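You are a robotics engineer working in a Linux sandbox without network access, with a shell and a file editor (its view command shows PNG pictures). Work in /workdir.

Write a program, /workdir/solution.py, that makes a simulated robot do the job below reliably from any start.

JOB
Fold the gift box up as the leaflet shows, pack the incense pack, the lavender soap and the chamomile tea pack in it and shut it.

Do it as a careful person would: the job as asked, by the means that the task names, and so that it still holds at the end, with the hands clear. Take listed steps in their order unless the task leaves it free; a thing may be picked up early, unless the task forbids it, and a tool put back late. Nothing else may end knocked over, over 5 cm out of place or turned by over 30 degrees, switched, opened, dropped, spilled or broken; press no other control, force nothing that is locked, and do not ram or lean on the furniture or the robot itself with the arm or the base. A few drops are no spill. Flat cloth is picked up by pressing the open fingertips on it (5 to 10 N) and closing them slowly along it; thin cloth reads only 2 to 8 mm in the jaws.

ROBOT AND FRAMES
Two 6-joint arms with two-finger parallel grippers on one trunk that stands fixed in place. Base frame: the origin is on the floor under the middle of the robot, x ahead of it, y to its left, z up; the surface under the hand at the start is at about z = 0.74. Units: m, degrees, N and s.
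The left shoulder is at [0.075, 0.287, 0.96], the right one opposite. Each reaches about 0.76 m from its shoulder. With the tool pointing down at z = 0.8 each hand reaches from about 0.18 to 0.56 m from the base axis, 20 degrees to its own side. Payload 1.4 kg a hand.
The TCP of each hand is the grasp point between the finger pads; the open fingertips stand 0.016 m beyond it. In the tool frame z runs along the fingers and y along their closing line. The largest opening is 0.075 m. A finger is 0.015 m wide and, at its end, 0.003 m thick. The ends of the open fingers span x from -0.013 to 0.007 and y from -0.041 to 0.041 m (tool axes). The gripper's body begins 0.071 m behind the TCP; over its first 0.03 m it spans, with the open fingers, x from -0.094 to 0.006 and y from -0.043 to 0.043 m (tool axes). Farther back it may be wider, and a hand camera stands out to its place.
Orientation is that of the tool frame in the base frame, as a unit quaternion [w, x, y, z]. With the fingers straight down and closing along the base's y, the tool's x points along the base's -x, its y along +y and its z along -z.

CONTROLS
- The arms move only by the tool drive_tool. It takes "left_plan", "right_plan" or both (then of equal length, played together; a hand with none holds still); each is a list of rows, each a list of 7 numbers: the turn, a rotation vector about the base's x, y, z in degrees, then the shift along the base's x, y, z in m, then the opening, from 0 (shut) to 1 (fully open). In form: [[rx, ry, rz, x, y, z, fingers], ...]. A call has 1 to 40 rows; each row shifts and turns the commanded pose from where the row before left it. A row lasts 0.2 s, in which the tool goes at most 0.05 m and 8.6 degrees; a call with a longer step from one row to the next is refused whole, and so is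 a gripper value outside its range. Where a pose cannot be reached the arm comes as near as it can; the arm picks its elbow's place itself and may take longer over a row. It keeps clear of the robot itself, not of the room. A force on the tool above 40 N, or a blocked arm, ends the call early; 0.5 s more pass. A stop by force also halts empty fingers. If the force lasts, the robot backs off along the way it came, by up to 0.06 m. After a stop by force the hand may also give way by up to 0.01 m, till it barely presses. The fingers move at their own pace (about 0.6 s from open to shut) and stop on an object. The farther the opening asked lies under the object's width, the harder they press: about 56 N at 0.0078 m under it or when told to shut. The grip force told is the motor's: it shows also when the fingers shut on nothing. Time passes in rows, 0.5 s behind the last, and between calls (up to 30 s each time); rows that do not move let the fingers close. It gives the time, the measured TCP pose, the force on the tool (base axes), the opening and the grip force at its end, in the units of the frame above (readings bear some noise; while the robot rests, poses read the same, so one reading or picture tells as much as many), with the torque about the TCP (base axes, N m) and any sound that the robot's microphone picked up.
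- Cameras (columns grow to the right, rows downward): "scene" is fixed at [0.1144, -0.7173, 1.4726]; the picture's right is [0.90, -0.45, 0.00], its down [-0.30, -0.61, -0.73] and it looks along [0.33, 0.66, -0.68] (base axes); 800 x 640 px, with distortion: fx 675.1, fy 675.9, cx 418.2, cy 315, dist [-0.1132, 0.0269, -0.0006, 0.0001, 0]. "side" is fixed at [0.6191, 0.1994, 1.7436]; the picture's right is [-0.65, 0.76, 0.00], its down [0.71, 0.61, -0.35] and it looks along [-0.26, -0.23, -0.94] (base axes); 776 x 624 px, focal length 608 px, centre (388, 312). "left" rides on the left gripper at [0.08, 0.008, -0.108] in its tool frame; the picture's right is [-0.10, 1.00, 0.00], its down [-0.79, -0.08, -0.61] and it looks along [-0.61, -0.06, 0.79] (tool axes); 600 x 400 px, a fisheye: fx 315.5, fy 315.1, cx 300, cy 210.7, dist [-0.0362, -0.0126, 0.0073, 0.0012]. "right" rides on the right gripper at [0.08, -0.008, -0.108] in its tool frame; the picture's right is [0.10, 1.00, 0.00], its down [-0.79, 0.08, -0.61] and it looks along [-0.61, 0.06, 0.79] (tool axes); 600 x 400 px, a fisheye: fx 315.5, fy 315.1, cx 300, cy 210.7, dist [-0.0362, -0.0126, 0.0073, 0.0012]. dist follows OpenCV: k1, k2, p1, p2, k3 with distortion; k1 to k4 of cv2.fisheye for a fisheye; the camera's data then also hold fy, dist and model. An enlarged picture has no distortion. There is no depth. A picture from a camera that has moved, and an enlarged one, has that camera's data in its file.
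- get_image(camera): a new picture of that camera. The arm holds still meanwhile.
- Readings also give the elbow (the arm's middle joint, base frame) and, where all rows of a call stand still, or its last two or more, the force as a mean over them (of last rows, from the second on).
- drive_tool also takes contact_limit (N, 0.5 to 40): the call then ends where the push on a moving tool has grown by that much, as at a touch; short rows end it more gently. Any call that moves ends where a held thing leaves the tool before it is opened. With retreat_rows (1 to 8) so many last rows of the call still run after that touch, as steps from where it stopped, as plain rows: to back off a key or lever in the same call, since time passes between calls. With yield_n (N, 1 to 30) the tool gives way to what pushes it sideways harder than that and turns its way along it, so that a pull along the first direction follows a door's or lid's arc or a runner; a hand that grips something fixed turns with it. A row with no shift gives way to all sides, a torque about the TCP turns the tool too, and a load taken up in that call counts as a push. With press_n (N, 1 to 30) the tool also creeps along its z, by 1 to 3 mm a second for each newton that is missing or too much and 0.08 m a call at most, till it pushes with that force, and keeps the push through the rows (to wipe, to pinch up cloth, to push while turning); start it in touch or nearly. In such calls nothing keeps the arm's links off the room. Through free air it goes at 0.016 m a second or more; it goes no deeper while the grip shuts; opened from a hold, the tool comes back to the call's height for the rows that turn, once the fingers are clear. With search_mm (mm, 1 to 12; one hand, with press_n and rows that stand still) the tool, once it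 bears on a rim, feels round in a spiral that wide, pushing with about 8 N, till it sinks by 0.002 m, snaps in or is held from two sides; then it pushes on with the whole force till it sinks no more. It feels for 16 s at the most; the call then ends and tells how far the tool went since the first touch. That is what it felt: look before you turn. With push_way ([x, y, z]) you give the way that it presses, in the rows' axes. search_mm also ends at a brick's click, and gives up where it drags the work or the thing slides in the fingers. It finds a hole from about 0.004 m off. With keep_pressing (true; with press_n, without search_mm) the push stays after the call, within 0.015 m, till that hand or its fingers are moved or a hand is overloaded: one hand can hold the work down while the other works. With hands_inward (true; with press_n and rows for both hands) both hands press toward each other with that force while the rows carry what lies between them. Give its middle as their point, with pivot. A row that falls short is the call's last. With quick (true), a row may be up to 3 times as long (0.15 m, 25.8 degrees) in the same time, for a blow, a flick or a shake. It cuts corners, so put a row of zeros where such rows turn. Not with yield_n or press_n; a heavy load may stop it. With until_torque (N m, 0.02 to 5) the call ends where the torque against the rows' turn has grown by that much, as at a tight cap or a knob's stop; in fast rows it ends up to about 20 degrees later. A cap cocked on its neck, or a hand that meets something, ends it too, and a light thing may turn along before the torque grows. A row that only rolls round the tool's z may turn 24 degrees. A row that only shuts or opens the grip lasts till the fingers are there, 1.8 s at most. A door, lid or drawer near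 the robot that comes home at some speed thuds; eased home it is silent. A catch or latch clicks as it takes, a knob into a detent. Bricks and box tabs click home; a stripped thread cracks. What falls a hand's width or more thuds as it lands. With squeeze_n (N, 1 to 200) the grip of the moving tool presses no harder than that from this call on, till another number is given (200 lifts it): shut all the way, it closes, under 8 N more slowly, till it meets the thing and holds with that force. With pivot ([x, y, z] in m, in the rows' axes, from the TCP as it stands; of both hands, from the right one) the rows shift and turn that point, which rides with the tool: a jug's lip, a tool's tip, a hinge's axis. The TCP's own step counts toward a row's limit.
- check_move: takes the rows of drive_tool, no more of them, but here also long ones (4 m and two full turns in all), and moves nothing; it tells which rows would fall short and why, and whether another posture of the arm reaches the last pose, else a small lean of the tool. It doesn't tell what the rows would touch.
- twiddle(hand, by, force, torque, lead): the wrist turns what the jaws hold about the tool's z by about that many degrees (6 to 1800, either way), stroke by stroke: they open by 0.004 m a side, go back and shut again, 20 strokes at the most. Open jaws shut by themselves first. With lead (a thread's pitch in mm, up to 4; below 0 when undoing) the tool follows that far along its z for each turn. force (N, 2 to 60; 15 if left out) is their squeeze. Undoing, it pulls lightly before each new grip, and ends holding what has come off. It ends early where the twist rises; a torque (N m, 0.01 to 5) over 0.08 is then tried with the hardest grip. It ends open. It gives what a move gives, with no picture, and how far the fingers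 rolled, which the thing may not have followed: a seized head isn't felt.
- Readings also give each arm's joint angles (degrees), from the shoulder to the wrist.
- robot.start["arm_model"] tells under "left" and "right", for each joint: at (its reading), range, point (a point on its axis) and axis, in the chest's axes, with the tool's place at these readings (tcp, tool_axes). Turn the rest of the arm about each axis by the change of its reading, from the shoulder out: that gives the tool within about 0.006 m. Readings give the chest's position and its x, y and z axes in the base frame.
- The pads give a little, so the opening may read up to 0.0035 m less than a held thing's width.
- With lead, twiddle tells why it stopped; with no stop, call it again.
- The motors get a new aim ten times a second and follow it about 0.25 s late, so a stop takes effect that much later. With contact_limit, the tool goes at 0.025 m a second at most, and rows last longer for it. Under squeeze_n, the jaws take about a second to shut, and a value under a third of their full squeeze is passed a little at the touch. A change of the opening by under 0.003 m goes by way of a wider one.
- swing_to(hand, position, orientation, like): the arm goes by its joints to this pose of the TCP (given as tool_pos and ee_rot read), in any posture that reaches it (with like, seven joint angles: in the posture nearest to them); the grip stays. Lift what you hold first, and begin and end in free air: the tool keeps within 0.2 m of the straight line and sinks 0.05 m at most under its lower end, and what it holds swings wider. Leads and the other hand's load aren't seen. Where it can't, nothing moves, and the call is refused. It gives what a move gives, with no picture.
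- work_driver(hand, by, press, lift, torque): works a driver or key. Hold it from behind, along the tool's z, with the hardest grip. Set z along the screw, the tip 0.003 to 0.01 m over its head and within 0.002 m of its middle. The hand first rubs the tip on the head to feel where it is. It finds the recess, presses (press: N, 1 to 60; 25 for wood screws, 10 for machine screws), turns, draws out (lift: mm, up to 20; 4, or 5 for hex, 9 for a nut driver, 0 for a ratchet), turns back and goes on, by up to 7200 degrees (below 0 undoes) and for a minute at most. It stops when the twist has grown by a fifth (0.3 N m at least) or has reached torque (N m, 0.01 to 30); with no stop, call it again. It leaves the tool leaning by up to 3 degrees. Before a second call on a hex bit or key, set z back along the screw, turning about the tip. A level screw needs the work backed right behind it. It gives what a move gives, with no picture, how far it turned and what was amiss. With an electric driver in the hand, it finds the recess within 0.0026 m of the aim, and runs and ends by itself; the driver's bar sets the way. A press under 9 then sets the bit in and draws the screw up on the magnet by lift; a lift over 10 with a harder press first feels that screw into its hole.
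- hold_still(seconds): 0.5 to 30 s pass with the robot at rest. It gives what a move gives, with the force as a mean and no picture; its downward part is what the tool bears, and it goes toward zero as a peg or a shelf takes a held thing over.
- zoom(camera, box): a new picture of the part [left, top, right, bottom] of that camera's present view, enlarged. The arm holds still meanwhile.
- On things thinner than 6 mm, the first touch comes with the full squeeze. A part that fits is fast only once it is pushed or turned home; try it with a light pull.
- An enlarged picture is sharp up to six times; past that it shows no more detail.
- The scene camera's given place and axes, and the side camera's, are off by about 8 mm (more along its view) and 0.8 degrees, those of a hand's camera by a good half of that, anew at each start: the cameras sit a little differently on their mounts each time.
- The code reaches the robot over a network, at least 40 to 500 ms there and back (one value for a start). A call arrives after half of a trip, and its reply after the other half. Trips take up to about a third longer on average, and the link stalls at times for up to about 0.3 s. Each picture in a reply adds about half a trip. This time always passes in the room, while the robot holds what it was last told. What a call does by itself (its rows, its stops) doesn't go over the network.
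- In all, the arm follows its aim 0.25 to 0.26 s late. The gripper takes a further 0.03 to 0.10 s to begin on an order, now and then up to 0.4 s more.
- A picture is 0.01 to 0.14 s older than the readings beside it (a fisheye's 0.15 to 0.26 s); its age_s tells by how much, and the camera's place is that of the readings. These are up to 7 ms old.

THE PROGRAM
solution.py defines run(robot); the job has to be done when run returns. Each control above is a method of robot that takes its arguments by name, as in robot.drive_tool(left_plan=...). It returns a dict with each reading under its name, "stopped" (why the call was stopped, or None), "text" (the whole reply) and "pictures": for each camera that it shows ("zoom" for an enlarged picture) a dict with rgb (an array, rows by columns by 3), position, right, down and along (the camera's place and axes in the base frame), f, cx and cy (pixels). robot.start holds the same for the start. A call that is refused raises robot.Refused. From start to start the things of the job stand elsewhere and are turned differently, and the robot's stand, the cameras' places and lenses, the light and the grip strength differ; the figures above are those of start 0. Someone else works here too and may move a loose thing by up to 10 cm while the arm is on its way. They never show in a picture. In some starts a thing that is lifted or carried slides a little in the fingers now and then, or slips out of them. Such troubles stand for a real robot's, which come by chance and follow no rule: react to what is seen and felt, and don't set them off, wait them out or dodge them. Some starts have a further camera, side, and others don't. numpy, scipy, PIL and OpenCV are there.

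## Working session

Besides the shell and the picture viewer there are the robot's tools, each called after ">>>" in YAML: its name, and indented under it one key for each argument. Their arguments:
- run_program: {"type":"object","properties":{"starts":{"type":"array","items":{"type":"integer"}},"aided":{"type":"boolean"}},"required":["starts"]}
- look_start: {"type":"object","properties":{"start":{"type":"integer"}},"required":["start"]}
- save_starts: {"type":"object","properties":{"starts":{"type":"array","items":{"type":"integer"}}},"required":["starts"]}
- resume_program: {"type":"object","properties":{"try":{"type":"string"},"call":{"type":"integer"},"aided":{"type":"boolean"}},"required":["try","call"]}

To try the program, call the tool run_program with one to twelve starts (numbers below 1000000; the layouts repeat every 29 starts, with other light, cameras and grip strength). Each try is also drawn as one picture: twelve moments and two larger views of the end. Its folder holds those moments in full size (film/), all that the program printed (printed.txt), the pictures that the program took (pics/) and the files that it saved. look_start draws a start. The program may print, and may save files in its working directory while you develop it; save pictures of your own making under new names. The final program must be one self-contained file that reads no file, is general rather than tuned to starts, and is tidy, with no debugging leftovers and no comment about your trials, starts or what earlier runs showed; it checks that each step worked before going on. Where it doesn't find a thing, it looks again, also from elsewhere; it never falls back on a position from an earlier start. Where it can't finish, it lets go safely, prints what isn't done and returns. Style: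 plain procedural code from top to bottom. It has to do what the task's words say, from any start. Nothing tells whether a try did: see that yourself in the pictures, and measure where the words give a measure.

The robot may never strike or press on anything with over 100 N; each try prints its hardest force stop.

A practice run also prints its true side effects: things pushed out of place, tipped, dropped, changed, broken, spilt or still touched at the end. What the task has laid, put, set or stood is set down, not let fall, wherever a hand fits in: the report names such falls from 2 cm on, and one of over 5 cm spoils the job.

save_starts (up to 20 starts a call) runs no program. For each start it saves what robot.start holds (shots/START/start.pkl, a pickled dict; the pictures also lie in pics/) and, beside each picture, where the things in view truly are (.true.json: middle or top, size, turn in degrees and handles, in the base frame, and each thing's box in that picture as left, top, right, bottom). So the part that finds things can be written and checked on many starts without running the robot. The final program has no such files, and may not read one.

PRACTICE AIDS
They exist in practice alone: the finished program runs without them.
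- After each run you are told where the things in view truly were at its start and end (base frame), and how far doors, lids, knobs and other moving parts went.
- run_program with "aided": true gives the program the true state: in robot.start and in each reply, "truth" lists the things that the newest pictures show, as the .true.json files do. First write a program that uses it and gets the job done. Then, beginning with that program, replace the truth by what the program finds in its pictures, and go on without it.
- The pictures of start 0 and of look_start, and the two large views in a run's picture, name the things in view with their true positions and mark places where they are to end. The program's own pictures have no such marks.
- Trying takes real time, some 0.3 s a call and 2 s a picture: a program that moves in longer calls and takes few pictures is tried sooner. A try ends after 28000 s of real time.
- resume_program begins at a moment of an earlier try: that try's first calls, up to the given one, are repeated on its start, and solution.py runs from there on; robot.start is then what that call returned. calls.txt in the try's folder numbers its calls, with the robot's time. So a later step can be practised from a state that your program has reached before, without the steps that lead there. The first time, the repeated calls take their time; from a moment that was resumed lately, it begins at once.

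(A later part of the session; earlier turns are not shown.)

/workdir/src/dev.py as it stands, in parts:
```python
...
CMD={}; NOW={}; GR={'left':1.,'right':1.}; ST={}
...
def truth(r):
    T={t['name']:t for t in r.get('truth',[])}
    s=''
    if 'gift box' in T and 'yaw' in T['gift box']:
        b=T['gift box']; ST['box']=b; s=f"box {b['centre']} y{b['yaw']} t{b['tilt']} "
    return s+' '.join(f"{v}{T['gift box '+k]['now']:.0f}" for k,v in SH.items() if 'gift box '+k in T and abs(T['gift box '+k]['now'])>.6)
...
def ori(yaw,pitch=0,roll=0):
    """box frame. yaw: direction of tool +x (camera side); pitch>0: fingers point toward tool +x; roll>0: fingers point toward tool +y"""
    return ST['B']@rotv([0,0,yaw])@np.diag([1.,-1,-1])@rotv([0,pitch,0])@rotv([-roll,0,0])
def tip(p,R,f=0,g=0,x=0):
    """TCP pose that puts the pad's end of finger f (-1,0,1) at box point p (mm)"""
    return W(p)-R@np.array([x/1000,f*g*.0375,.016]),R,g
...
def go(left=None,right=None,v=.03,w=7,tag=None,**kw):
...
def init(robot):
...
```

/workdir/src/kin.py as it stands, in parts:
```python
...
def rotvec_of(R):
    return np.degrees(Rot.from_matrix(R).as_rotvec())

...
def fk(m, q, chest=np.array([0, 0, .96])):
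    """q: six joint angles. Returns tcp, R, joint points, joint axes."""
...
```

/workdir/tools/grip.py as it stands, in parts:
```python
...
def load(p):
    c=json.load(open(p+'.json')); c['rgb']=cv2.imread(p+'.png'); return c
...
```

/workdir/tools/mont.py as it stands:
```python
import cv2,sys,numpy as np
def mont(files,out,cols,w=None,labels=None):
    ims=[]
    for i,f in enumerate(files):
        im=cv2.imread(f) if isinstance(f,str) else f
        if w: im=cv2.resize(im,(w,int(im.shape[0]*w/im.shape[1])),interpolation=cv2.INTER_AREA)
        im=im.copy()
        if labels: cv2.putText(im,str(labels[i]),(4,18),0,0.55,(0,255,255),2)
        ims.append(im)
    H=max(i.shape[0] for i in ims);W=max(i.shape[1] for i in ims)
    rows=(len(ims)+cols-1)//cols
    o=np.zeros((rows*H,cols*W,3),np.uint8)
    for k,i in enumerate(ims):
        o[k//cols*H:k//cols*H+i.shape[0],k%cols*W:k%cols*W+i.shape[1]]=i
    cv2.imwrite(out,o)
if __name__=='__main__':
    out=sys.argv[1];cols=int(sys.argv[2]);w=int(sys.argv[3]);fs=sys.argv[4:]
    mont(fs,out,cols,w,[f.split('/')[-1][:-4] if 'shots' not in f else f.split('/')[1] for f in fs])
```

View /workdir/v/a.jpg

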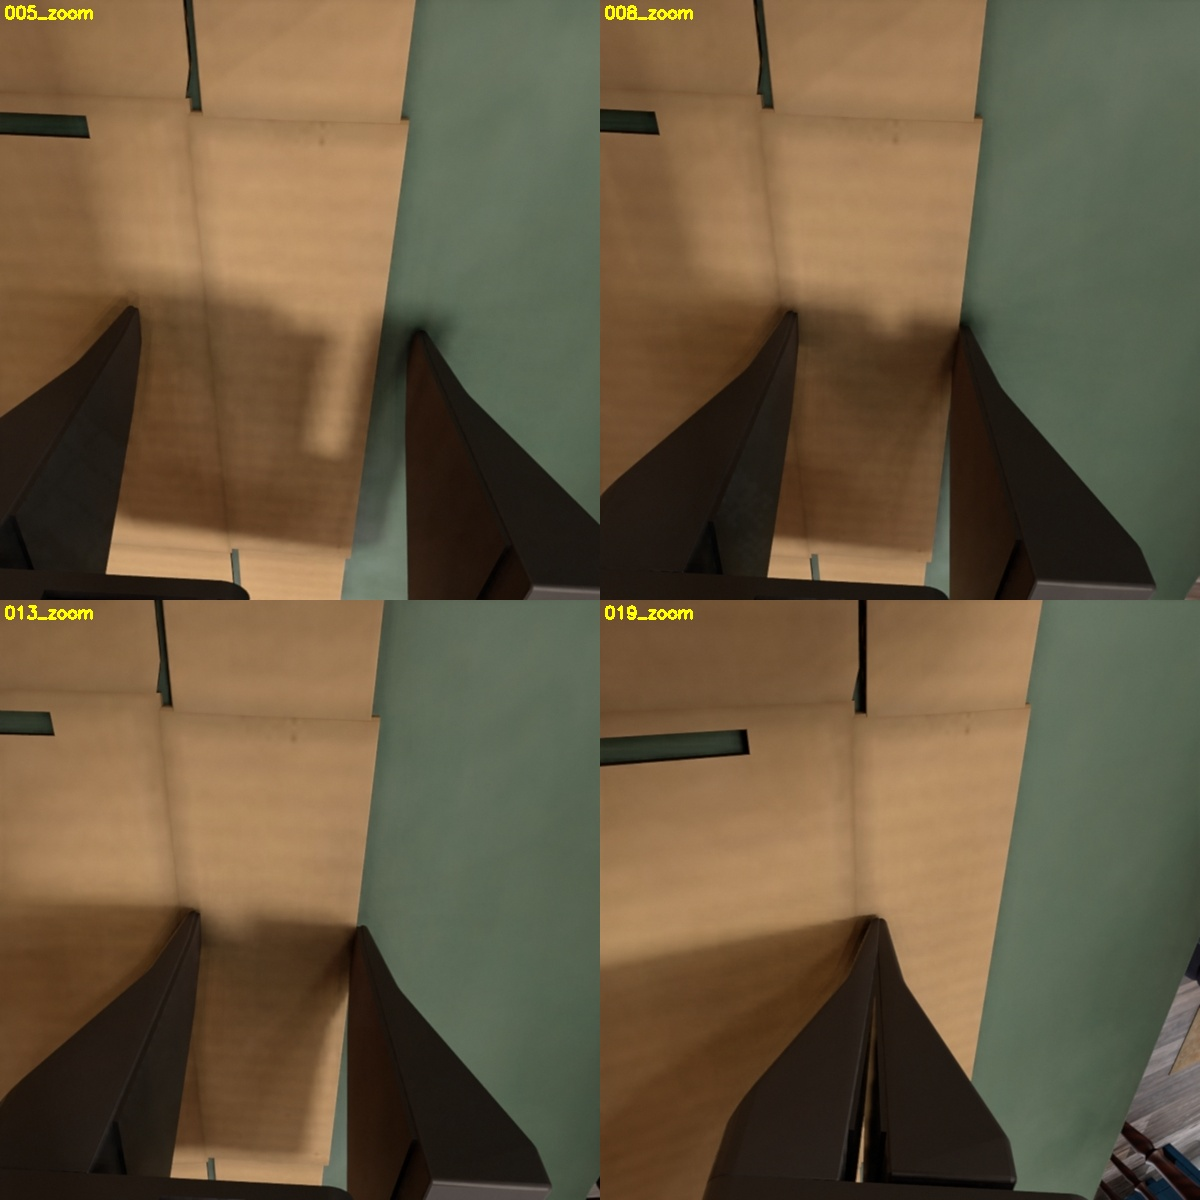

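```bash
cd /workdir; cat > src/e2.py <<'E'
def arc(a,r,off=0):
    c,s=np.cos(np.radians(a)),np.sin(np.radians(a))
    return [-85.6-r*c-off*s,-40,1+r*s-off*c]
def run(robot):
    init(robot)
    Rl=ori(110,-20)
    go(left=[tip([10,60,100],Rl),tip([10,60,15],Rl),tip([10,60,0],Rl),tip([5,63,-30],Rl),2],right=[tip([-150,-120,130],ori(200),g=1)],tag='hold')
    Rr=ori(270,0,-10)
    f=1
    go(right=[tip([-150,-40,60],Rr,f,1),tip([-150,-40,10],Rr,f,1),tip([-146,-40,2],Rr,f,1),2],tag='above')
    for x,z in((-140,0),(-135,-1),(-128,0),(-120,1),(-112,2)):
        go(right=[tip([x,-40,z],Rr,f,1),1],left=[tip([5-max(0,x+135)*.7,63,-30],Rl)],v=.005,tag=f'in{x}')
    robot.zoom(camera='right',box=[200,100,450,260])
    for a in(10,20,30,40,50,60,75):
        r=go(right=[tip(arc(a,27),Rr,f,1),1],v=.005,tag=f'arc{a}')
        if a in(20,50): robot.zoom(camera='right',box=[200,100,450,260])
    go(right=[tip([-150,-40,25],Rr,f,1),1],v=.01,tag=f'back')
    r=robot.hold_still(seconds=20); print(truth(r))
E
cat src/kin.py src/dev.py src/e2.py > solution.py
```

```text
(no output)
```

>>> run_program:
  starts: [8]
  aided: true

```text
start 8: the program ran to its end; ended at 44 s after 19 calls; force stops 0; side effects: none; picture: runs/012_start8/film.png
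truly, at the start (base frame, m): gift box middle [0.466, -0.063, 0.741], turned 0.0 degrees; incense pack middle [0.674, -0.307, 0.75], turned -110.0 degrees; gift box inside top [0.466, -0.062, 0.743], turned 0.0 degrees; lavender soap middle [0.602, 0.245, 0.75], turned -53.0 degrees; chamomile tea pack middle [0.407, 0.349, 0.75], turned 97.0 degrees; gift box left lid wing middle [0.361, 0.146, 0.741], turned to 0.0 degrees (shut 90.0, open 0.0); gift box left back ear middle [0.35, 0.042, 0.741], turned to 0.0 degrees (shut 90.0, open 0.0); gift box left front ear middle [0.35, -0.171, 0.741], turned to -0.0 degrees (shut 90.0, open 0.0); gift box left side middle [0.35, -0.063, 0.741], turned to 0.0 degrees (shut 90.0, open 0.0); gift box lid middle [0.466, 0.143, 0.741], turned to 0.0 degrees (shut 90.0, open 0.0); gift box back wall middle [0.466, 0.042, 0.741], turned to -0.0 degrees (shut 90.0, open 0.0); gift box lid flap middle [0.466, 0.239, 0.741], turned to 0.0 degrees (shut 90.0, open 0.0); gift box front wall middle [0.465, -0.169, 0.741], turned to -0.0 degrees (shut 90.0, open 0.0); gift box wall top middle [0.465, -0.196, 0.741], turned to -0.0 degrees (shut 90.0, open 0.0); gift box inner wall middle [0.465, -0.223, 0.741], turned to 0.0 degrees (shut 90.0, open 0.0); gift box right lid wing middle [0.571, 0.146, 0.741], turned to 0.0 degrees (shut 90.0, open 0.0)
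truly, at the end (base frame, m): gift box middle [0.469, -0.063, 0.742], turned 0.0 degrees; incense pack middle [0.674, -0.307, 0.75], turned -110.0 degrees; gift box inside top [0.469, -0.062, 0.743], turned 0.0 degrees; lavender soap middle [0.602, 0.245, 0.75], turned -53.0 degrees; chamomile tea pack middle [0.407, 0.349, 0.75], turned 97.0 degrees; gift box back wall middle [0.468, 0.043, 0.742], turned to -0.0 degrees (shut 90.0, open 0.0); gift box left side middle [0.353, -0.064, 0.741], turned to -0.0 degrees (shut 90.0, open 0.0); gift box left front ear middle [0.354, -0.171, 0.742], turned to 0.0 degrees (shut 90.0, open 0.0); gift box right back ear middle [0.583, 0.043, 0.742], turned to 0.1 degrees (shut 90.0, open 0.0); gift box left back ear middle [0.353, 0.041, 0.742], turned to 0.1 degrees (shut 90.0, open 0.0); gift box right side middle [0.584, -0.062, 0.742], turned to 0.1 degrees (shut 90.0, open 0.0); gift box lid middle [0.467, 0.143, 0.741], turned to 0.0 degrees (shut 90.0, open 0.0); gift box front wall middle [0.469, -0.169, 0.742], turned to 0.0 degrees (shut 90.0, open 0.0); gift box wall top middle [0.47, -0.196, 0.742], turned to -0.0 degrees (shut 90.0, open 0.0); gift box right lid wing middle [0.573, 0.147, 0.741], turned to 0.0 degrees (shut 90.0, open 0.0); gift box inner wall middle [0.47, -0.223, 0.742], turned to -0.0 degrees (shut 90.0, open 0.0)
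truly, parts that move: gift box left lid wing turns from 90 (shut) to 0 (open) degrees: 0 at the start, 0 to 0 on the way, -0 at the end; gift box left back ear turns from 90 (shut) to 0 (open) degrees: 0 at the start, 0 to 0.1 on the way, 0.1 at the end; gift box left front ear turns from 90 (shut) to 0 (open) degrees: -0 at the start, -0 to -0 on the way, 0 at the end; gift box left side turns from 90 (shut) to 0 (open) degrees: 0 at the start, 0 to 0 on the way, -0 at the end; gift box lid turns from 90 (shut) to 0 (open) degrees: 0 at the start, -0.1 to 0 on the way, 0 at the end; gift box back wall turns from 90 (shut) to 0 (open) degrees: -0 at the start, -0 to 0.1 on the way, -0 at the end; gift box lid flap turns from 90 (shut) to 0 (open) degrees: 0 at the start, 0 to 0 on the way, 0 at the end; gift box front wall turns from 90 (shut) to 0 (open) degrees: -0 at the start, -0 to -0 on the way, 0 at the end
| box [0.466, -0.063, 0.741] y0.0 t0  
in-140   l e[ 5.1 -1.4 37.2] a1 F[-3.3  2.8 12.9] w0 r e[-2.7  0.3  1.8] a0 F[-1.4  0.1  1.7] w75 | box [0.466, -0.063, 0.741] y0.0 t0  
in-135   l e[ 5.2 -1.4 37.1] a1 F[-4.1  2.6 12. ] w0 r e[-7.2 -0.1  2.1] a1 F[-3.1  0.4  2.6] w75 | box [0.466, -0.063, 0.741] y0.0 t0  
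STOPPED None ['right(row 2: the arm would meet the other arm; short by 0.004 m and 0.0 degrees)']
in-128   l e[ 9.9 -2.  37.2] a1 F[-1.   0.9 14. ] w0 r e[0. 0. 0.] a0 F[-3.5  0.3  2. ] w75 | box [0.466, -0.063, 0.741] y0.0 t0  
STOPPED stopped in row 2 (left hand): the arm was blocked (hand on something outside); the commanded pose is now the measured one []
in-120   l e[0. 0. 0.] a0 F[-0.6 -0.9  0.6] w0 r e[0. 0. 0.] a0 F[ 0.4 -0.2 -0.3] w75 | box [0.466, -0.063, 0.742] y0.0 t0  
STOPPED stopped in row 4 (left hand): the arm was blocked (hand on something outside); the commanded pose is now the measured one []
in-112   l e[0. 0. 0.] a0 F[-0.9  0.8  0.4] w0 r e[0. 0. 0.] a0 F[-0.1  0.8 -0.9] w75 | box [0.466, -0.063, 0.741] y0.0 t0  
STOPPED None ['right(row 3: the arm would meet the other arm; short by 0.005 m and 0.0 degrees)']
arc10    r e[0. 0. 0.] a0 F[-1.4  0.3  0.3] w75 | box [0.469, -0.063, 0.742] y0.0 t0  
STOPPED None ['right(row 1: the arm would meet the other arm; short by 0.004 m and 0.0 degrees)']
arc20    r e[0. 0. 0.] a0 F[-0.9  0.6  1.3] w75 | box [0.469, -0.063, 0.742] y0.0 t0  
STOPPED None ['right(row 1: the arm would meet the other arm; short by 0.005 m and 0.0 degrees)']
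arc30    r e[0. 0. 0.] a0 F[-1.2 -0.9  0.6] w75 | box [0.469, -0.063, 0.742] y0.0 t0  
STOPPED None ['right(row 1: the arm would meet the other arm; short by 0.005 m and 0.0 degrees)']
arc40    r e[0. 0. 0.] a0 F[-1.  -0.4 -0.4] w75 | box [0.469, -0.063, 0.742] y0.0 t0  
STOPPED None ['right(row 1: the arm would meet the other arm; short by 0.005 m and 0.0 degrees)']
arc50    r e[0. 0. 0.] a0 F[-0.4  0.2 -0.4] w75 | box [0.469, -0.063, 0.742] y0.0 t0  
STOPPED None ['right(row 1: the arm would meet the other arm; short by 0.004 m and 0.0 degrees)']
arc60    r e[0. 0. 0.] a0 F[-0.2 -0.4  0.8] w75 | box [0.469, -0.063, 0.742] y0.0 t0  
STOPPED None ['right(row 1: the arm would meet the other arm; short by 0.005 m and 0.0 degrees)']
arc75    r e[0. 0. 0.] a0 F[0.  0.3 0.2] w75 | box [0.469, -0.063, 0.742] y0.0 t0  
  >> stops so far: 2
back     r e[ 3.5  0.4 -0.1] a1 F[ 0.7  0.9 -1.5] w75 | box [0.469, -0.063, 0.742] y0.0 t0  
box [0.469, -0.063, 0.742] y0.0 t0
```

```bash
cd /workdir
python3 -c "import mujoco;print(mujoco.__version__)"; for g in osmesa egl; do MUJOCO_GL=$g timeout 60 python3 -c "
import mujoco
m=mujoco.MjModel.from_xml_string('<mujoco><worldbody><geom size=\"1\"/></worldbody></mujoco>');d=mujoco.MjData(m)
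r=mujoco.Renderer(m,100,100);r.update_scene(d);print('$g',r.render().shape)" 2>&1 | tail -1; done
python3 - <<'E'
import pickle,sys,numpy as np
sys.path.insert(0,'src')
from kin import *
np.set_printoptions(suppress=True,precision=4)
for s in(0,8):
  d=pickle.load(open(f'shots/{s}/start.pkl','rb'))
  for h in('left','right'):
    m=d['arm_model'][h]
    p,R,pts,axs=fk(m,[0,0,0,90,0,0][:2]+[90,90,90,0])
    print(h,p,R.round(3).tolist());print(np.c_[pts,axs])
E
```

```text
3.10.0
AttributeError: 'NoneType' object has no attribute 'glGetError'
AttributeError: 'NoneType' object has no attribute 'eglQueryString'
left [0.281  0.3    1.0437] [[-1.0, -0.0, 0.0], [-0.0, 1.0, -0.0], [-0.0, -0.0, -1.0]]
[[ 0.06    0.3     0.9191  0.      0.     -1.    ]
 [ 0.08    0.2999  0.96   -0.0001  1.      0.    ]
 [ 0.08    0.3     1.224  -0.0001  1.      0.    ]
 [ 0.325   0.3001  1.284  -0.0001  1.      0.    ]
 [ 0.3645  0.3     1.21    1.      0.0001  0.0001]
 [ 0.325   0.3     1.1747 -0.0001  0.0001  1.    ]]
right [ 0.281  -0.3     1.0436] [[-1.0, -0.0, -0.0], [-0.0, 1.0, 0.0], [0.0, 0.0, -1.0]]
[[ 0.06   -0.3     0.9191  0.      0.      1.    ]
 [ 0.08   -0.3     0.96   -0.0001  1.      0.    ]
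 [ 0.08   -0.3     1.224  -0.0001  1.     -0.    ]
 [ 0.325  -0.3     1.284  -0.0001  1.      0.    ]
 [ 0.3645 -0.2999  1.2099 -1.     -0.0001  0.0002]
 [ 0.325  -0.3     1.1747 -0.0002  0.     -1.    ]]
left [0.281  0.3    1.0437] [[-1.0, 0.0, -0.0], [0.0, 1.0, 0.0], [0.0, 0.0, -1.0]]
[[ 0.06    0.3     0.9191  0.      0.     -1.    ]
 [ 0.08    0.3     0.96    0.      1.      0.    ]
 [ 0.08    0.2999  1.224   0.      1.     -0.    ]
 [ 0.325   0.3     1.284   0.      1.      0.    ]
 [ 0.3645  0.3     1.21    1.     -0.     -0.    ]
 [ 0.325   0.3     1.1747  0.0001 -0.0001  1.    ]]
right [ 0.281  -0.3     1.0437] [[-1.0, -0.0, 0.0], [-0.0, 1.0, -0.0], [-0.0, -0.0, -1.0]]
[[ 0.06   -0.3     0.9191  0.      0.      1.    ]
 [ 0.08   -0.3     0.96   -0.0001  1.      0.    ]
 [ 0.08   -0.3     1.224  -0.0001  1.     -0.    ]
 [ 0.3251 -0.2999  1.284  -0.0001  1.     -0.    ]
 [ 0.3645 -0.3     1.2101 -1.     -0.0001  0.    ]
 [ 0.3249 -0.3     1.1747  0.0001 -0.     -1.    ]]
```

```bash
cd /workdir; cat > src/arm.py <<'E'
import numpy as np
from scipy.spatial.transform import Rotation as Rot
def Rz(a): c,s=np.cos(a),np.sin(a); return np.array([[c,-s,0],[s,c,0],[0,0,1.]])
def Ry(a): c,s=np.cos(a),np.sin(a); return np.array([[c,0,s],[0,1.,0],[-s,0,c]])
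def Rx(a): c,s=np.cos(a),np.sin(a); return np.array([[1.,0,0],[0,c,-s],[0,s,c]])
SG={'left':1,'right':-1}
LO=np.array([-148,-88,2,-88,2,-118.]);HI=np.array([173,118,175,88,178,118.])
DOWN=np.diag([-1.,1,-1])
def frames(h,q):
    """link frames (origin,R); at q=[0,0,90,90,90,0] all R=I (tool: DOWN)"""
    s=SG[h]; a=np.radians(np.array(q)-[0,0,90,90,90,0])
    R1=Rz(-s*a[0]); p1=np.array([.06,.3*s,.96])
    R2=R1@Ry(a[1]); p2=p1+R1@[.02,0,0]
    R3=R2@Ry(a[2]); p3=p2+R2@[0,0,.264]
    R4=R3@Ry(a[3]); p4=p3+R3@[.245,0,.06]
    R5=R4@Rx(s*a[4]); p5=p4+R4@[0,0,-.074]
    R6=R5@Rz(s*a[5]); p6=p5+R6@[-.044,0,-.1663]
    return [(p1,R1),(p2,R2),(p3,R3),(p4,R4),(p5,R5),(p6,R6@DOWN)]
def aik(h,p,R):
    s=SG[h]; w=p-R@[.044*-1*-1*-1,0,.1663] if False else p-R@np.array([.044,0,.1663])
    d=w-[.06,.3*s,.96]; a0=np.arctan2(d[1],d[0]); R1=Rz(a0)
    z=R1.T@R[:,2]
    pit=np.arctan2(-z[0],-z[2]); a4=np.arcsin(np.clip(z[1],-1,1))
    e=R1.T@d-[.02,0,0]-Ry(pit)@[0,0,-.074]
    l1,l2=.264,np.hypot(.245,.06); r=np.hypot(e[0],e[2])
    c=(r*r-l1*l1-l2*l2)/(2*l1*l2); out=max(0,r-(l1+l2))
    b=np.arccos(np.clip(c,-1,1))
    a1=np.arctan2(e[0],e[2])-np.arctan2(l2*np.sin(b),l1+l2*np.cos(b))
    a2=b-np.arctan2(.245,.06)
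    a3=pit-a1-a2
    M=(R1@Ry(pit)@Rx(a4)).T@R@DOWN
    a5=np.arctan2(M[1,0],M[0,0])
    q=np.degrees([-s*a0,a1,a2,a3,s*a4,s*a5])+[0,0,90,90,90,0]
    marg=min((q-LO).min(),(HI-q).min(),np.degrees(b)-12)
    return q,marg-out*1000
E
cat > tools/geo.py <<'E'
import numpy as np,cv2,sys
sys.path.insert(0,'/workdir/src')
from arm import *
from scipy.spatial import ConvexHull
def box(x,y,z): return np.array([[a,b,c] for a in x for b in y for c in z],float)/1000
def cyl(axis,c,r,l,n=12):
    t=np.arange(n)*2*np.pi/n; o=[i for i in range(3) if i!=axis]; P=[]
    for e in l:
        Q=np.zeros((n,3)); Q[:,axis]=e; Q[:,o[0]]=c[0]+r*np.cos(t); Q[:,o[1]]=c[1]+r*np.sin(t); P.append(Q)
    return np.vstack(P)/1000
LINK=[[],
 [box([-30,30],[-35,35],[0,230]),cyl(1,(0,0),35,(-40,40))],
 [cyl(1,(0,0),38,(-45,45)),np.vstack([box([-25,25],[-45,45],[0]),box([10,60],[-45,45],[30,88])]),box([40,245],[-32,32],[35,85]),cyl(1,(245,60),30,(-32,32))],
 [cyl(1,(0,0),30,(-40,40)),box([20,45],[-30,30],[-74,0]),cyl(0,(0,-74),30,(35,92))],
 [cyl(2,(0,0),29,(-36,25))],
 [cyl(2,(-44,0),28,(-135,-88)),box([-94,6],[-43,43],[-90,-68]),box([-20,72],[-12,12],[-130,-118]),box([66,96],[-22,22],[-136,-106])]]
def finger(s,w):
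    y=lambda t: [s*w*500,s*(w*500+t)]
    A=np.vstack([box([6.5,-5.5],y(2.4),[16]),box([6.5,-34],y(6.5),[-11])])
    B=np.vstack([box([6.5,-34],y(6.5),[-11]),box([6.5,-58],y(15),[-33])])
    C=np.vstack([box([6.5,-58],y(15),[-33]),box([6.5,-98],y(22),[-45]),box([6.5,-98],y(24),[-62])])
    Dd=box([6.5,-47],y(24),[-62,-76])
    return [A,B,C,Dd]
def arm_parts(h,q,w):
    F=frames(h,q); out=[]
    for i,((p,R),L) in enumerate(zip(F,LINK)):
        for P in L+(finger(1,w)+finger(-1,w) if i==5 else []): out.append((i,p+P@R.T))
    return out
def proj(c,P):
    d=P-c['position']; x=d@c['right'];y=d@c['down'];z=d@c['along']
    if c.get('model')=='fisheye':
        r=np.hypot(x,y)+1e-9; t=np.arctan2(r,z); k=c['dist']; td=t*(1+k[0]*t**2+k[1]*t**4+k[2]*t**6+k[3]*t**8)
        return np.stack([c['f']*td*x/r+c['cx'],c['fy']*td*y/r+c['cy']],-1)
    z=np.maximum(z,1e-3);x=x/z;y=y/z
    if c.get('model')=='radial':
        k1,k2,p1,p2,k3=c['dist']; r2=np.minimum(x*x+y*y,1.2); k=1+k1*r2+k2*r2*r2+k3*r2**3
        x,y=x*k+2*p1*x*y+p2*(r2+2*x*x),y*k+p1*(r2+2*y*y)+2*p2*x*y
    return np.stack([c['f']*x+c['cx'],c.get('fy',c['f'])*y+c['cy']],-1)
E
python3 - <<'E'
import pickle,sys,numpy as np,cv2
sys.path.insert(0,'tools')
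from geo import *
from mont import mont
ims=[]
for s,cam in((6,'side'),(12,'scene'),(8,'side'),(13,'scene')):
  d=pickle.load(open(f'shots/{s}/start.pkl','rb')); c=d['pictures'][cam]; im=(255*(c['rgb'][...,::-1]/255.)**.6).astype('u1').copy()
  for h in('left','right'):
    q=np.array(d[h+'_joint angles'])[[0,1,3,4,5,6]]
    p,R=frames(h,q)[-1]; print(np.round(p-d[h+'_tool_pos'],4),np.round(aik(h,p,R)[0]-q,2))
    for i,P in arm_parts(h,q,.075):
        uv=proj(c,P).astype('f4'); cv2.polylines(im,[cv2.convexHull(uv).astype('i4')],True,[(0,0,0),(0,255,0),(255,255,0),(0,255,255),(255,0,255),(0,0,255)][i],1)
  ims.append(im[:460])
mont(ims,'v/a.jpg',2)
E
```

```text
[ 0.0001  0.     -0.    ] [-0. -0. -0.  0.  0.  0.]
[ 0.0003 -0.0003 -0.0003] [ 0. -0.  0.  0.  0.  0.]
[ 0.0002 -0.0003  0.    ] [ 0. -0.  0. -0.  0.  0.]
[ 0.0003  0.0004 -0.0002] [ 0.  0. -0.  0.  0.  0.]
[-0.0002  0.     -0.0004] [-0.  0. -0.  0.  0.  0.]
[-0.0002  0.0001 -0.0001] [-0. -0. -0.  0.  0.  0.]
[-0.0001  0.0001 -0.0001] [-0.  0. -0.  0.  0. -0.]
[-0.0002  0.0001 -0.0002] [-0. -0.  0. -0.  0. -0.]
```

View /workdir/v/a.jpg

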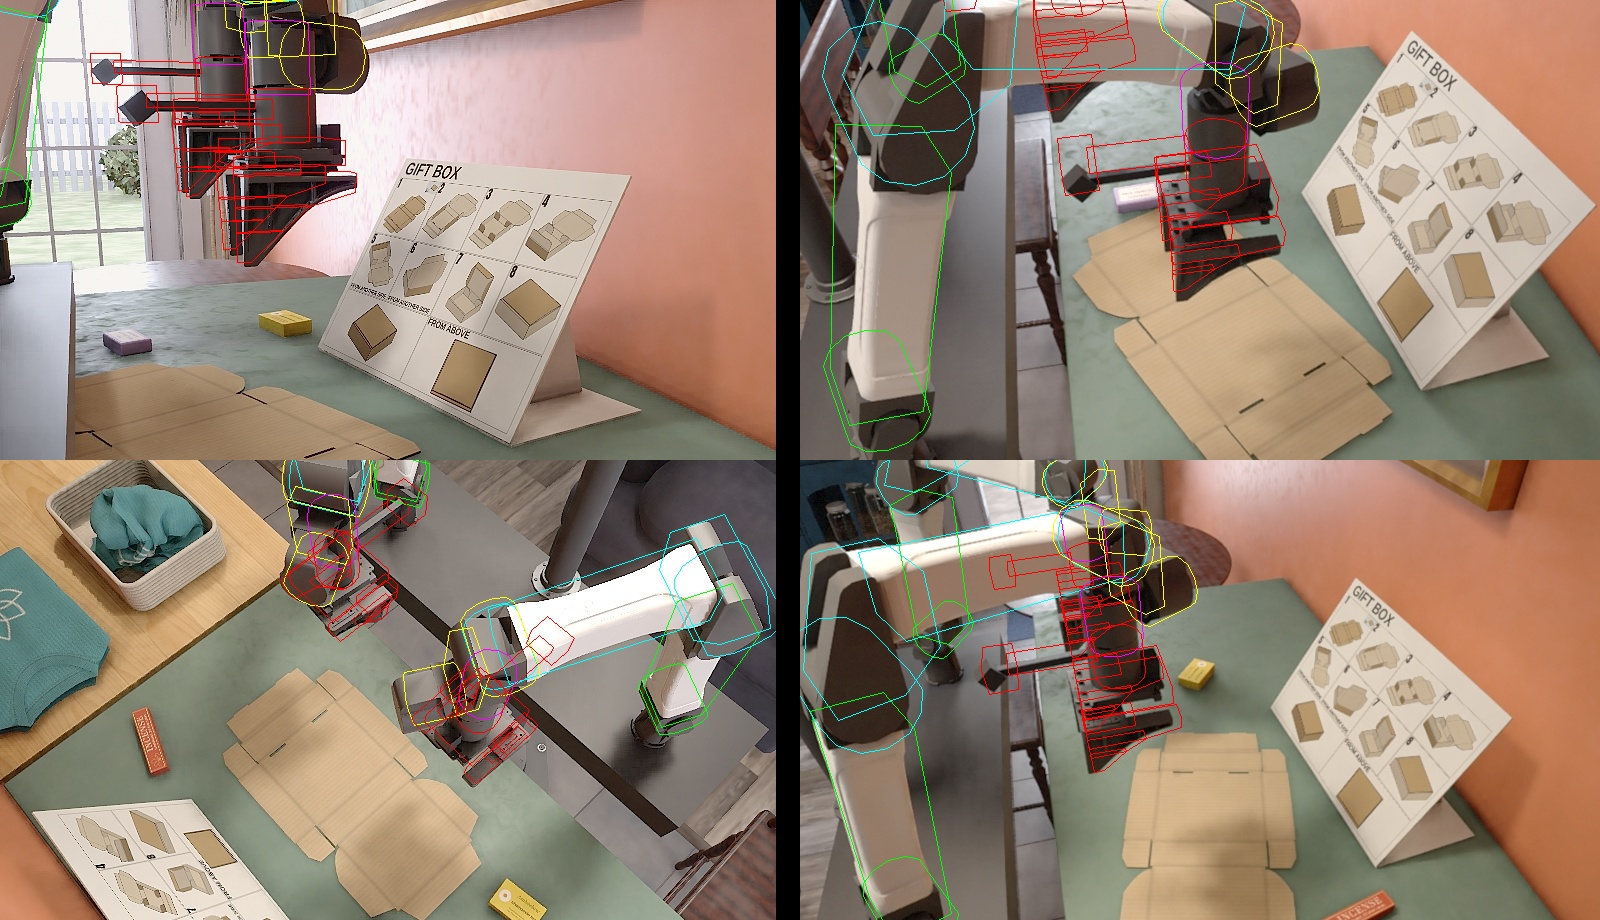

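```bash
cd /workdir; sed -i 's/w=p-R@\[.044\*-1\*-1\*-1,0,.1663\] if False else p-R@np.array/w=p-R@np.array/' src/arm.py
cat > src/e3.py <<'E'
import re
def run(robot):
    init(robot); ST['B']=np.eye(3)
    go(left=[(np.array([.3,.3,.9]),DOWN,1)],right=[(np.array([.3,-.3,.9]),DOWN,1)])
    rng=np.random.default_rng(0); out=[]
    def rnd(h):
        return ori(180-SG[h]*35+rng.uniform(-100,100),rng.uniform(-35,25),rng.uniform(-30,30))
    def row(a,b,g): return [float(x) for x in np.r_[rotvec_of(b[1]@a[1].T),b[0]-a[0],g]]
    while len(out)<330:
        body=len(out)>=220
        g=[float(rng.choice([0,1.])) for _ in range(2)]
        Rl,Rr=rnd('left'),rnd('right')
        if body:
            pl=np.array([.3,.3,.9]);Rl=DOWN; pr=np.array([.32,rng.uniform(-.35,0),rng.uniform(.76,.9)]); d=np.array([-.005,0,0])
        else:
            pl=np.array([rng.uniform(.3,.45),rng.uniform(-.02,.08),rng.uniform(.76,.84)])
            pr=pl+[rng.uniform(-.12,.12),-.27,rng.uniform(-.0,.05)]; d=np.array([0,.007,0])
        if aik('left',pl,Rl)[1]<5 or aik('right',pr,Rr)[1]<5 or aik('right',pr+d*(20 if body else 38),Rr)[1]<3: continue
        L=[row(CMD['left'],(pl,Rl),g[0])]+[[0]*6+[g[0]]]*39
        Rw=[row(CMD['right'],(pr,Rr),g[1])]+[[0,0,0]+[float(x) for x in d]+[g[1]]]*39
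        t=robot.check_move(left_plan=L,right_plan=Rw)['text']
        out.append((pl,Rl,pr,Rr,d,g,t))
    pickle.dump(out,open('probe.pkl','wb'))
    print([o[-1][-130:] for o in out[:2]+out[-2:]])
E
cat src/kin.py src/arm.py src/dev.py src/e3.py > solution.py
```

```text
(no output)
```

>>> run_program:
  starts: [8]
  aided: true

```text
start 8: the program ran to its end; ended at 61 s after 331 calls; force stops 0; side effects: none; picture: runs/013_start8/film.png
truly, at the start (base frame, m): gift box middle [0.466, -0.063, 0.741], turned 0.0 degrees; incense pack middle [0.674, -0.307, 0.75], turned -110.0 degrees; gift box inside top [0.466, -0.062, 0.743], turned 0.0 degrees; lavender soap middle [0.602, 0.245, 0.75], turned -53.0 degrees; chamomile tea pack middle [0.407, 0.349, 0.75], turned 97.0 degrees; gift box left lid wing middle [0.361, 0.146, 0.741], turned to 0.0 degrees (shut 90.0, open 0.0); gift box left back ear middle [0.35, 0.042, 0.741], turned to 0.0 degrees (shut 90.0, open 0.0); gift box left front ear middle [0.35, -0.171, 0.741], turned to -0.0 degrees (shut 90.0, open 0.0); gift box left side middle [0.35, -0.063, 0.741], turned to 0.0 degrees (shut 90.0, open 0.0); gift box lid middle [0.466, 0.143, 0.741], turned to 0.0 degrees (shut 90.0, open 0.0); gift box back wall middle [0.466, 0.042, 0.741], turned to -0.0 degrees (shut 90.0, open 0.0); gift box lid flap middle [0.466, 0.239, 0.741], turned to 0.0 degrees (shut 90.0, open 0.0); gift box front wall middle [0.465, -0.169, 0.741], turned to -0.0 degrees (shut 90.0, open 0.0); gift box wall top middle [0.465, -0.196, 0.741], turned to -0.0 degrees (shut 90.0, open 0.0); gift box inner wall middle [0.465, -0.223, 0.741], turned to 0.0 degrees (shut 90.0, open 0.0); gift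 box right lid wing middle [0.571, 0.146, 0.741], turned to 0.0 degrees (shut 90.0, open 0.0)
truly, at the end (base frame, m): gift box middle [0.466, -0.063, 0.741], turned 0.0 degrees; incense pack middle [0.674, -0.307, 0.75], turned -110.0 degrees; gift box inside top [0.466, -0.062, 0.743], turned 0.0 degrees; lavender soap middle [0.602, 0.245, 0.75], turned -53.0 degrees; chamomile tea pack middle [0.407, 0.349, 0.75], turned 97.0 degrees; gift box left front ear middle [0.35, -0.171, 0.741], turned to -0.0 degrees (shut 90.0, open 0.0); gift box left lid wing middle [0.361, 0.146, 0.741], turned to 0.0 degrees (shut 90.0, open 0.0); gift box lid flap middle [0.466, 0.239, 0.741], turned to 0.0 degrees (shut 90.0, open 0.0); gift box inner wall middle [0.465, -0.223, 0.741], turned to 0.0 degrees (shut 90.0, open 0.0); gift box wall top middle [0.465, -0.196, 0.741], turned to -0.0 degrees (shut 90.0, open 0.0); gift box front wall middle [0.465, -0.169, 0.741], turned to -0.0 degrees (shut 90.0, open 0.0); gift box lid middle [0.466, 0.143, 0.741], turned to 0.0 degrees (shut 90.0, open 0.0); gift box left side middle [0.35, -0.063, 0.741], turned to 0.0 degrees (shut 90.0, open 0.0); gift box left back ear middle [0.35, 0.042, 0.741], turned to 0.0 degrees (shut 90.0, open 0.0); gift box back wall middle [0.466, 0.042, 0.741], turned to -0.0 degrees (shut 90.0, open 0.0); gift box right front ear middle [0.581, -0.171, 0.741], turned to -0.0 degrees (shut 90.0, open 0.0)
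truly, parts that move: gift box left lid wing turns from 90 (shut) to 0 (open) degrees: 0 at the start, 0 to 0 on the way, 0 at the end; gift box left back ear turns from 90 (shut) to 0 (open) degrees: 0 at the start, 0 to 0 on the way, 0 at the end; gift box left front ear turns from 90 (shut) to 0 (open) degrees: -0 at the start, -0 to -0 on the way, -0 at the end; gift box left side turns from 90 (shut) to 0 (open) degrees: 0 at the start, 0 to 0 on the way, 0 at the end; gift box lid turns from 90 (shut) to 0 (open) degrees: 0 at the start, 0 to 0 on the way, 0 at the end; gift box back wall turns from 90 (shut) to 0 (open) degrees: -0 at the start, -0 to -0 on the way, -0 at the end; gift box lid flap turns from 90 (shut) to 0 (open) degrees: 0 at the start, 0 to 0 on the way, 0 at the end; gift box front wall turns from 90 (shut) to 0 (open) degrees: -0 at the start, -0 to -0 on the way, -0 at the end
[' 40 (row 40: the arm would meet the other arm; short by 0.004 m and 0.0 degrees; another posture of the arm reaches the last pose)', 'every row is in reach', " (row 26: the arm would meet the robot's body; short by 0.005 m and 0.0 degrees; no clear posture reaches the last pose from here)", " (row 31: the arm would meet the robot's body; short by 0.008 m and 0.0 degrees; no clear posture reaches the last pose from here)"]
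```

```bash
cd /workdir; ls runs/013_start8; cat > tools/col.py <<'E'
import mujoco,numpy as np,sys
sys.path.insert(0,'/workdir/tools')
from geo import *
def _mesh(n,P): return f'<mesh name="{n}" vertex="{" ".join(f"{x:.5f}" for x in P.ravel())}"/>'
A='';Bd='';IDS={}
k=0
for h in('left','right'):
    for i,L in enumerate(LINK+[finger(1,0),finger(-1,0)]):
        Bd+=f'<body name="{h}{i}" mocap="true">'
        for j,P in enumerate(L):
            A+=_mesh(f'{h}{i}_{j}',P); Bd+=f'<geom name="{h}{i}_{j}" type="mesh" mesh="{h}{i}_{j}"/>'
        Bd+='</body>'
M=mujoco.MjModel.from_xml_string(f'<mujoco><asset>{A}</asset><worldbody>{Bd}<geom name="plate" type="box" pos="-.02 0 .80" size=".16 .4 .06"/></worldbody></mujoco>')
Dt=mujoco.MjData(M)
NAMES=[M.geom(i).name for i in range(M.ngeom)]
GL=[i for i,n in enumerate(NAMES) if n.startswith('left')];GRr=[i for i,n in enumerate(NAMES) if n.startswith('right')]
def setarm(h,q,w):
    F=frames(h,q); p,R=F[-1]; F=F+[(p+R[:,1]*w/2,R),(p-R[:,1]*w/2,R)]
    for i,(p,R) in enumerate(F):
        m=M.body(f'{h}{i}').mocapid[0]; Dt.mocap_pos[m]=p; Dt.mocap_quat[m]=Rot.from_matrix(R).as_quat()[[3,0,1,2]]
def dist(ga,gb):
    best=(.15,'','')
    ca=Dt.geom_xpos[ga];cb=Dt.geom_xpos[gb]
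    lb=np.linalg.norm(ca[:,None]-cb[None],axis=2)-M.geom_rbound[ga][:,None]-M.geom_rbound[gb][None]
    for k in np.argsort(lb.ravel()):
        a,b=divmod(k,len(gb))
        if lb[a,b]>best[0]: break
        d=mujoco.mj_geomDistance(M,Dt,ga[a],gb[b],.15,None)
        if d<best[0]: best=(d,NAMES[ga[a]],NAMES[gb[b]])
    return best
def arms(ql,wl,qr,wr):
    setarm('left',ql,wl);setarm('right',qr,wr);mujoco.mj_kinematics(M,Dt); return dist(GL,GRr)
def plate(h):
    return dist([g for g in (GL if h=='left' else GRr) if int(NAMES[g][-3])>=3],[NAMES.index('plate')])
E
python3 - <<'E'
import pickle,re,sys
sys.path.insert(0,'tools')
from col import *
from collections import defaultdict
out=pickle.load(open('runs/013_start8/probe.pkl','rb')); acc=defaultdict(list); pl_=[]
for pl,Rl,pr,Rr,d,g,t in out:
    m=re.search(r'\(row (\d+): ([^;]*)',t)
    if not m or int(m[1])<2: continue
    p=pr+d*(int(m[1])-1.5)
    r=arms(aik('left',pl,Rl)[0],g[0]*.075,aik('right',p,Rr)[0],g[1]*.075)
    if 'other arm' in m[2]: acc[tuple(sorted([r[1][-3:],r[2][-3:]]))].append(round(r[0]*1000))
    elif 'body' in m[2]:
        r=plate('right'); ft=np.zeros(6); mujoco.mj_geomDistance(M,Dt,NAMES.index(r[1]),NAMES.index('plate'),.2,ft) if r[1] else 0
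        pl_.append((r[1][-3:],round(r[0]*1000),int(ft[0]*1000),int(ft[2]*1000)))
for k in sorted(acc): print(k,sorted(acc[k]))
print(sorted(pl_))
E
```

```text
calls.txt
film
film.png
pics
printed.txt
probe.pkl
solution.py
('2_2', '2_2') [0]
('2_2', '2_3') [0]
('2_2', '3_1') [8]
('2_2', '3_2') [-3, -1, 0]
('2_3', '3_1') [0]
('2_3', '3_2') [0]
('2_3', '5_1') [0]
('3_0', '3_1') [12]
('3_0', '3_2') [-3, 0, 1, 5, 8, 10]
('3_1', '3_2') [-5, -1, 0, 0, 0, 1, 4]
('3_2', '3_2') [-4, -3, -3, -2, -1, -1, 0, 0, 1, 1, 1, 1, 2, 2, 2, 2, 3, 3, 4, 5, 12]
('3_2', '4_0') [-2, 0, 16]
('3_2', '5_1') [-4, -4, -2, -2, 0, 0, 0, 0, 0, 1, 3, 6, 11]
('3_2', '5_2') [-10, -8]
('3_2', '5_3') [-20, -19, -19, -19, -18, -15, -15, -14, -13, -11, -7, -7, -4, -1]
('3_2', '6_2') [-3, 0, 14]
('3_2', '7_2') [1]
('4_0', '5_3') [-19, -18, -18, -16, -8]
('5_0', '5_3') [-35, -34, -30, -27, -26, -20, -14, -10, -9]
('5_0', '6_2') [-30, -13, -12]
('5_0', '7_2') [-14, 0]
('5_1', '5_1') [-54, -39, -29, -25, -25, -15, -15, -14, -5, -4, -4]
('5_1', '5_2') [0]
('5_1', '5_3') [-27, -27, -27, -7]
('5_1', '6_1') [-19, -14]
('5_1', '6_2') [-33, -31, -28, -26, -24, -22, -19, -17, -16, -16, -16, -9, -9, -9, -8, -8, -7, -6, -5, -5, -1]
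('5_1', '6_3') [-29, -9]
('5_1', '7_1') [0]
('5_1', '7_2') [-42, -35, -35, -31, -24, -22, -20, -17, -10]
('5_1', '7_3') [-17]
('5_2', '5_3') [-26]
('5_2', '6_2') [-20]
('5_2', '7_2') [-23]
('5_2', '7_3') [0]
('5_3', '5_3') [-14]
('5_3', '6_0') [-22]
('5_3', '6_1') [-6]
('5_3', '6_2') [-10, -7, -1]
('5_3', '6_3') [-18]
('6_0', '6_2') [0]
('6_1', '6_2') [-10]
('6_1', '7_3') [-20, -16]
('6_2', '6_2') [-18]
('6_2', '7_1') [-25, 0]
('6_2', '7_2') [-22, -19, -18, 0, 2]
('6_2', '7_3') [-22, -18, -16]
('6_3', '7_2') [-8]
('6_3', '7_3') [-11]
('7_0', '7_2') [-15]
('7_1', '7_2') [0]
('7_2', '7_2') [-22, 0]
('7_2', '7_3') [-20, -18, -8]
[('5_0', 0, 260, 1191), ('5_0', 0, 274, 1316), ('5_0', 0, 292, 1248), ('5_1', 0, 178, 869), ('5_1', 0, 198, 968), ('5_1', 0, 247, 1209), ('5_1', 0, 267, 1079), ('5_1', 0, 274, 902), ('5_1', 0, 284, 1254), ('5_1', 0, 351, 1489), ('5_1', 34, 173, 866), ('5_1', 41, 181, 862), ('5_1', 42, 182, 844), ('5_1', 45, 171, 892), ('5_2', 0, 163, 1529), ('5_2', 0, 237, 1227), ('5_3', -5, 69, 855), ('5_3', -3, 69, 856), ('5_3', -3, 116, 856), ('5_3', -2, 117, 857), ('5_3', -1, 104, 858), ('5_3', 0, 108, 859), ('5_3', 0, 112, 859), ('5_3', 0, 113, 971), ('5_3', 0, 118, 859), ('5_3', 0, 125, 860), ('5_3', 0, 139, 859), ('5_3', 0, 179, 1113), ('5_3', 0, 212, 1671), ('5_3', 0, 220, 1184), ('5_3', 0, 237, 1310), ('5_3', 14, 151, 866), ('5_3', 15, 140, 875), ('5_3', 15, 153, 865), ('5_3', 18, 158, 825), ('5_3', 21, 161, 862), ('5_3', 23, 123, 882), ('5_3', 27, 95, 886), ('5_3', 39, 160, 893), ('6_0', -10, 130, 855), ('6_0', 0, 225, 1040), ('6_0', 0, 247, 1194), ('6_0', 0, 266, 1355), ('6_0', 0, 409, 1480), ('6_0', 13, 152, 863), ('6_0', 16, 153, 868), ('6_0', 19, 159, 860), ('6_0', 20, 115, 879), ('6_0', 21, 160, 836), ('6_0', 21, 161, 840), ('6_0', 22, 161, 864), ('6_0',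 22, 162, 853), ('6_0', 25, 164, 797), ('6_0', 25, 164, 847), ('6_0', 34, 168, 877), ('6_0', 37, 176, 837), ('6_0', 41, 181, 845), ('6_0', 46, 177, 887), ('6_0', 51, 189, 875), ('6_0', 52, 191, 862), ('6_0', 60, 199, 820), ('6_0', 73, 211, 870), ('6_1', 0, 136, 917), ('6_1', 0, 190, 1120), ('6_1', 0, 203, 1041), ('6_1', 0, 204, 885), ('6_1', 0, 216, 868), ('6_1', 0, 226, 1272), ('6_1', 0, 238, 1167), ('6_1', 10, 145, 868), ('6_1', 16, 154, 867), ('6_1', 22, 160, 867), ('6_1', 41, 172, 886), ('6_1', 43, 182, 867), ('6_1', 54, 193, 869), ('6_2', 0, 180, 1019), ('6_2', 0, 306, 1317), ('6_2', 3, 141, 862), ('6_2', 17, 154, 869), ('6_2', 20, 156, 871), ('6_2', 24, 163, 831), ('6_2', 33, 145, 892), ('6_3', 0, 195, 1162), ('6_3', 0, 429, 1719), ('6_3', 17, 154, 867), ('7_0', -3, 132, 857), ('7_0', 0, 247, 1058), ('7_0', 0, 295, 1352), ('7_0', 0, 340, 1013), ('7_0', 10, 142, 869), ('7_0', 15, 154, 860), ('7_0', 23, 162, 848), ('7_0', 31, 171, 823), ('7_0', 33, 163, 882), ('7_0', 44, 179, 880), ('7_0', 57, 195, 874), ('7_1', 0, 192, 977), ('7_1', 0, 233, 1136), ('7_1', 0, 263, 1010), ('7_2', 0, 188, 1259), ('7_2', 0, 238, 1180), ('7_2', 0, 291, 1222), ('7_3', 0, 270, 862), ('7_3', 0, 282, 947), ('7_3', 0, 302, 971), ('7_3', 22, 161, 853)]
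```

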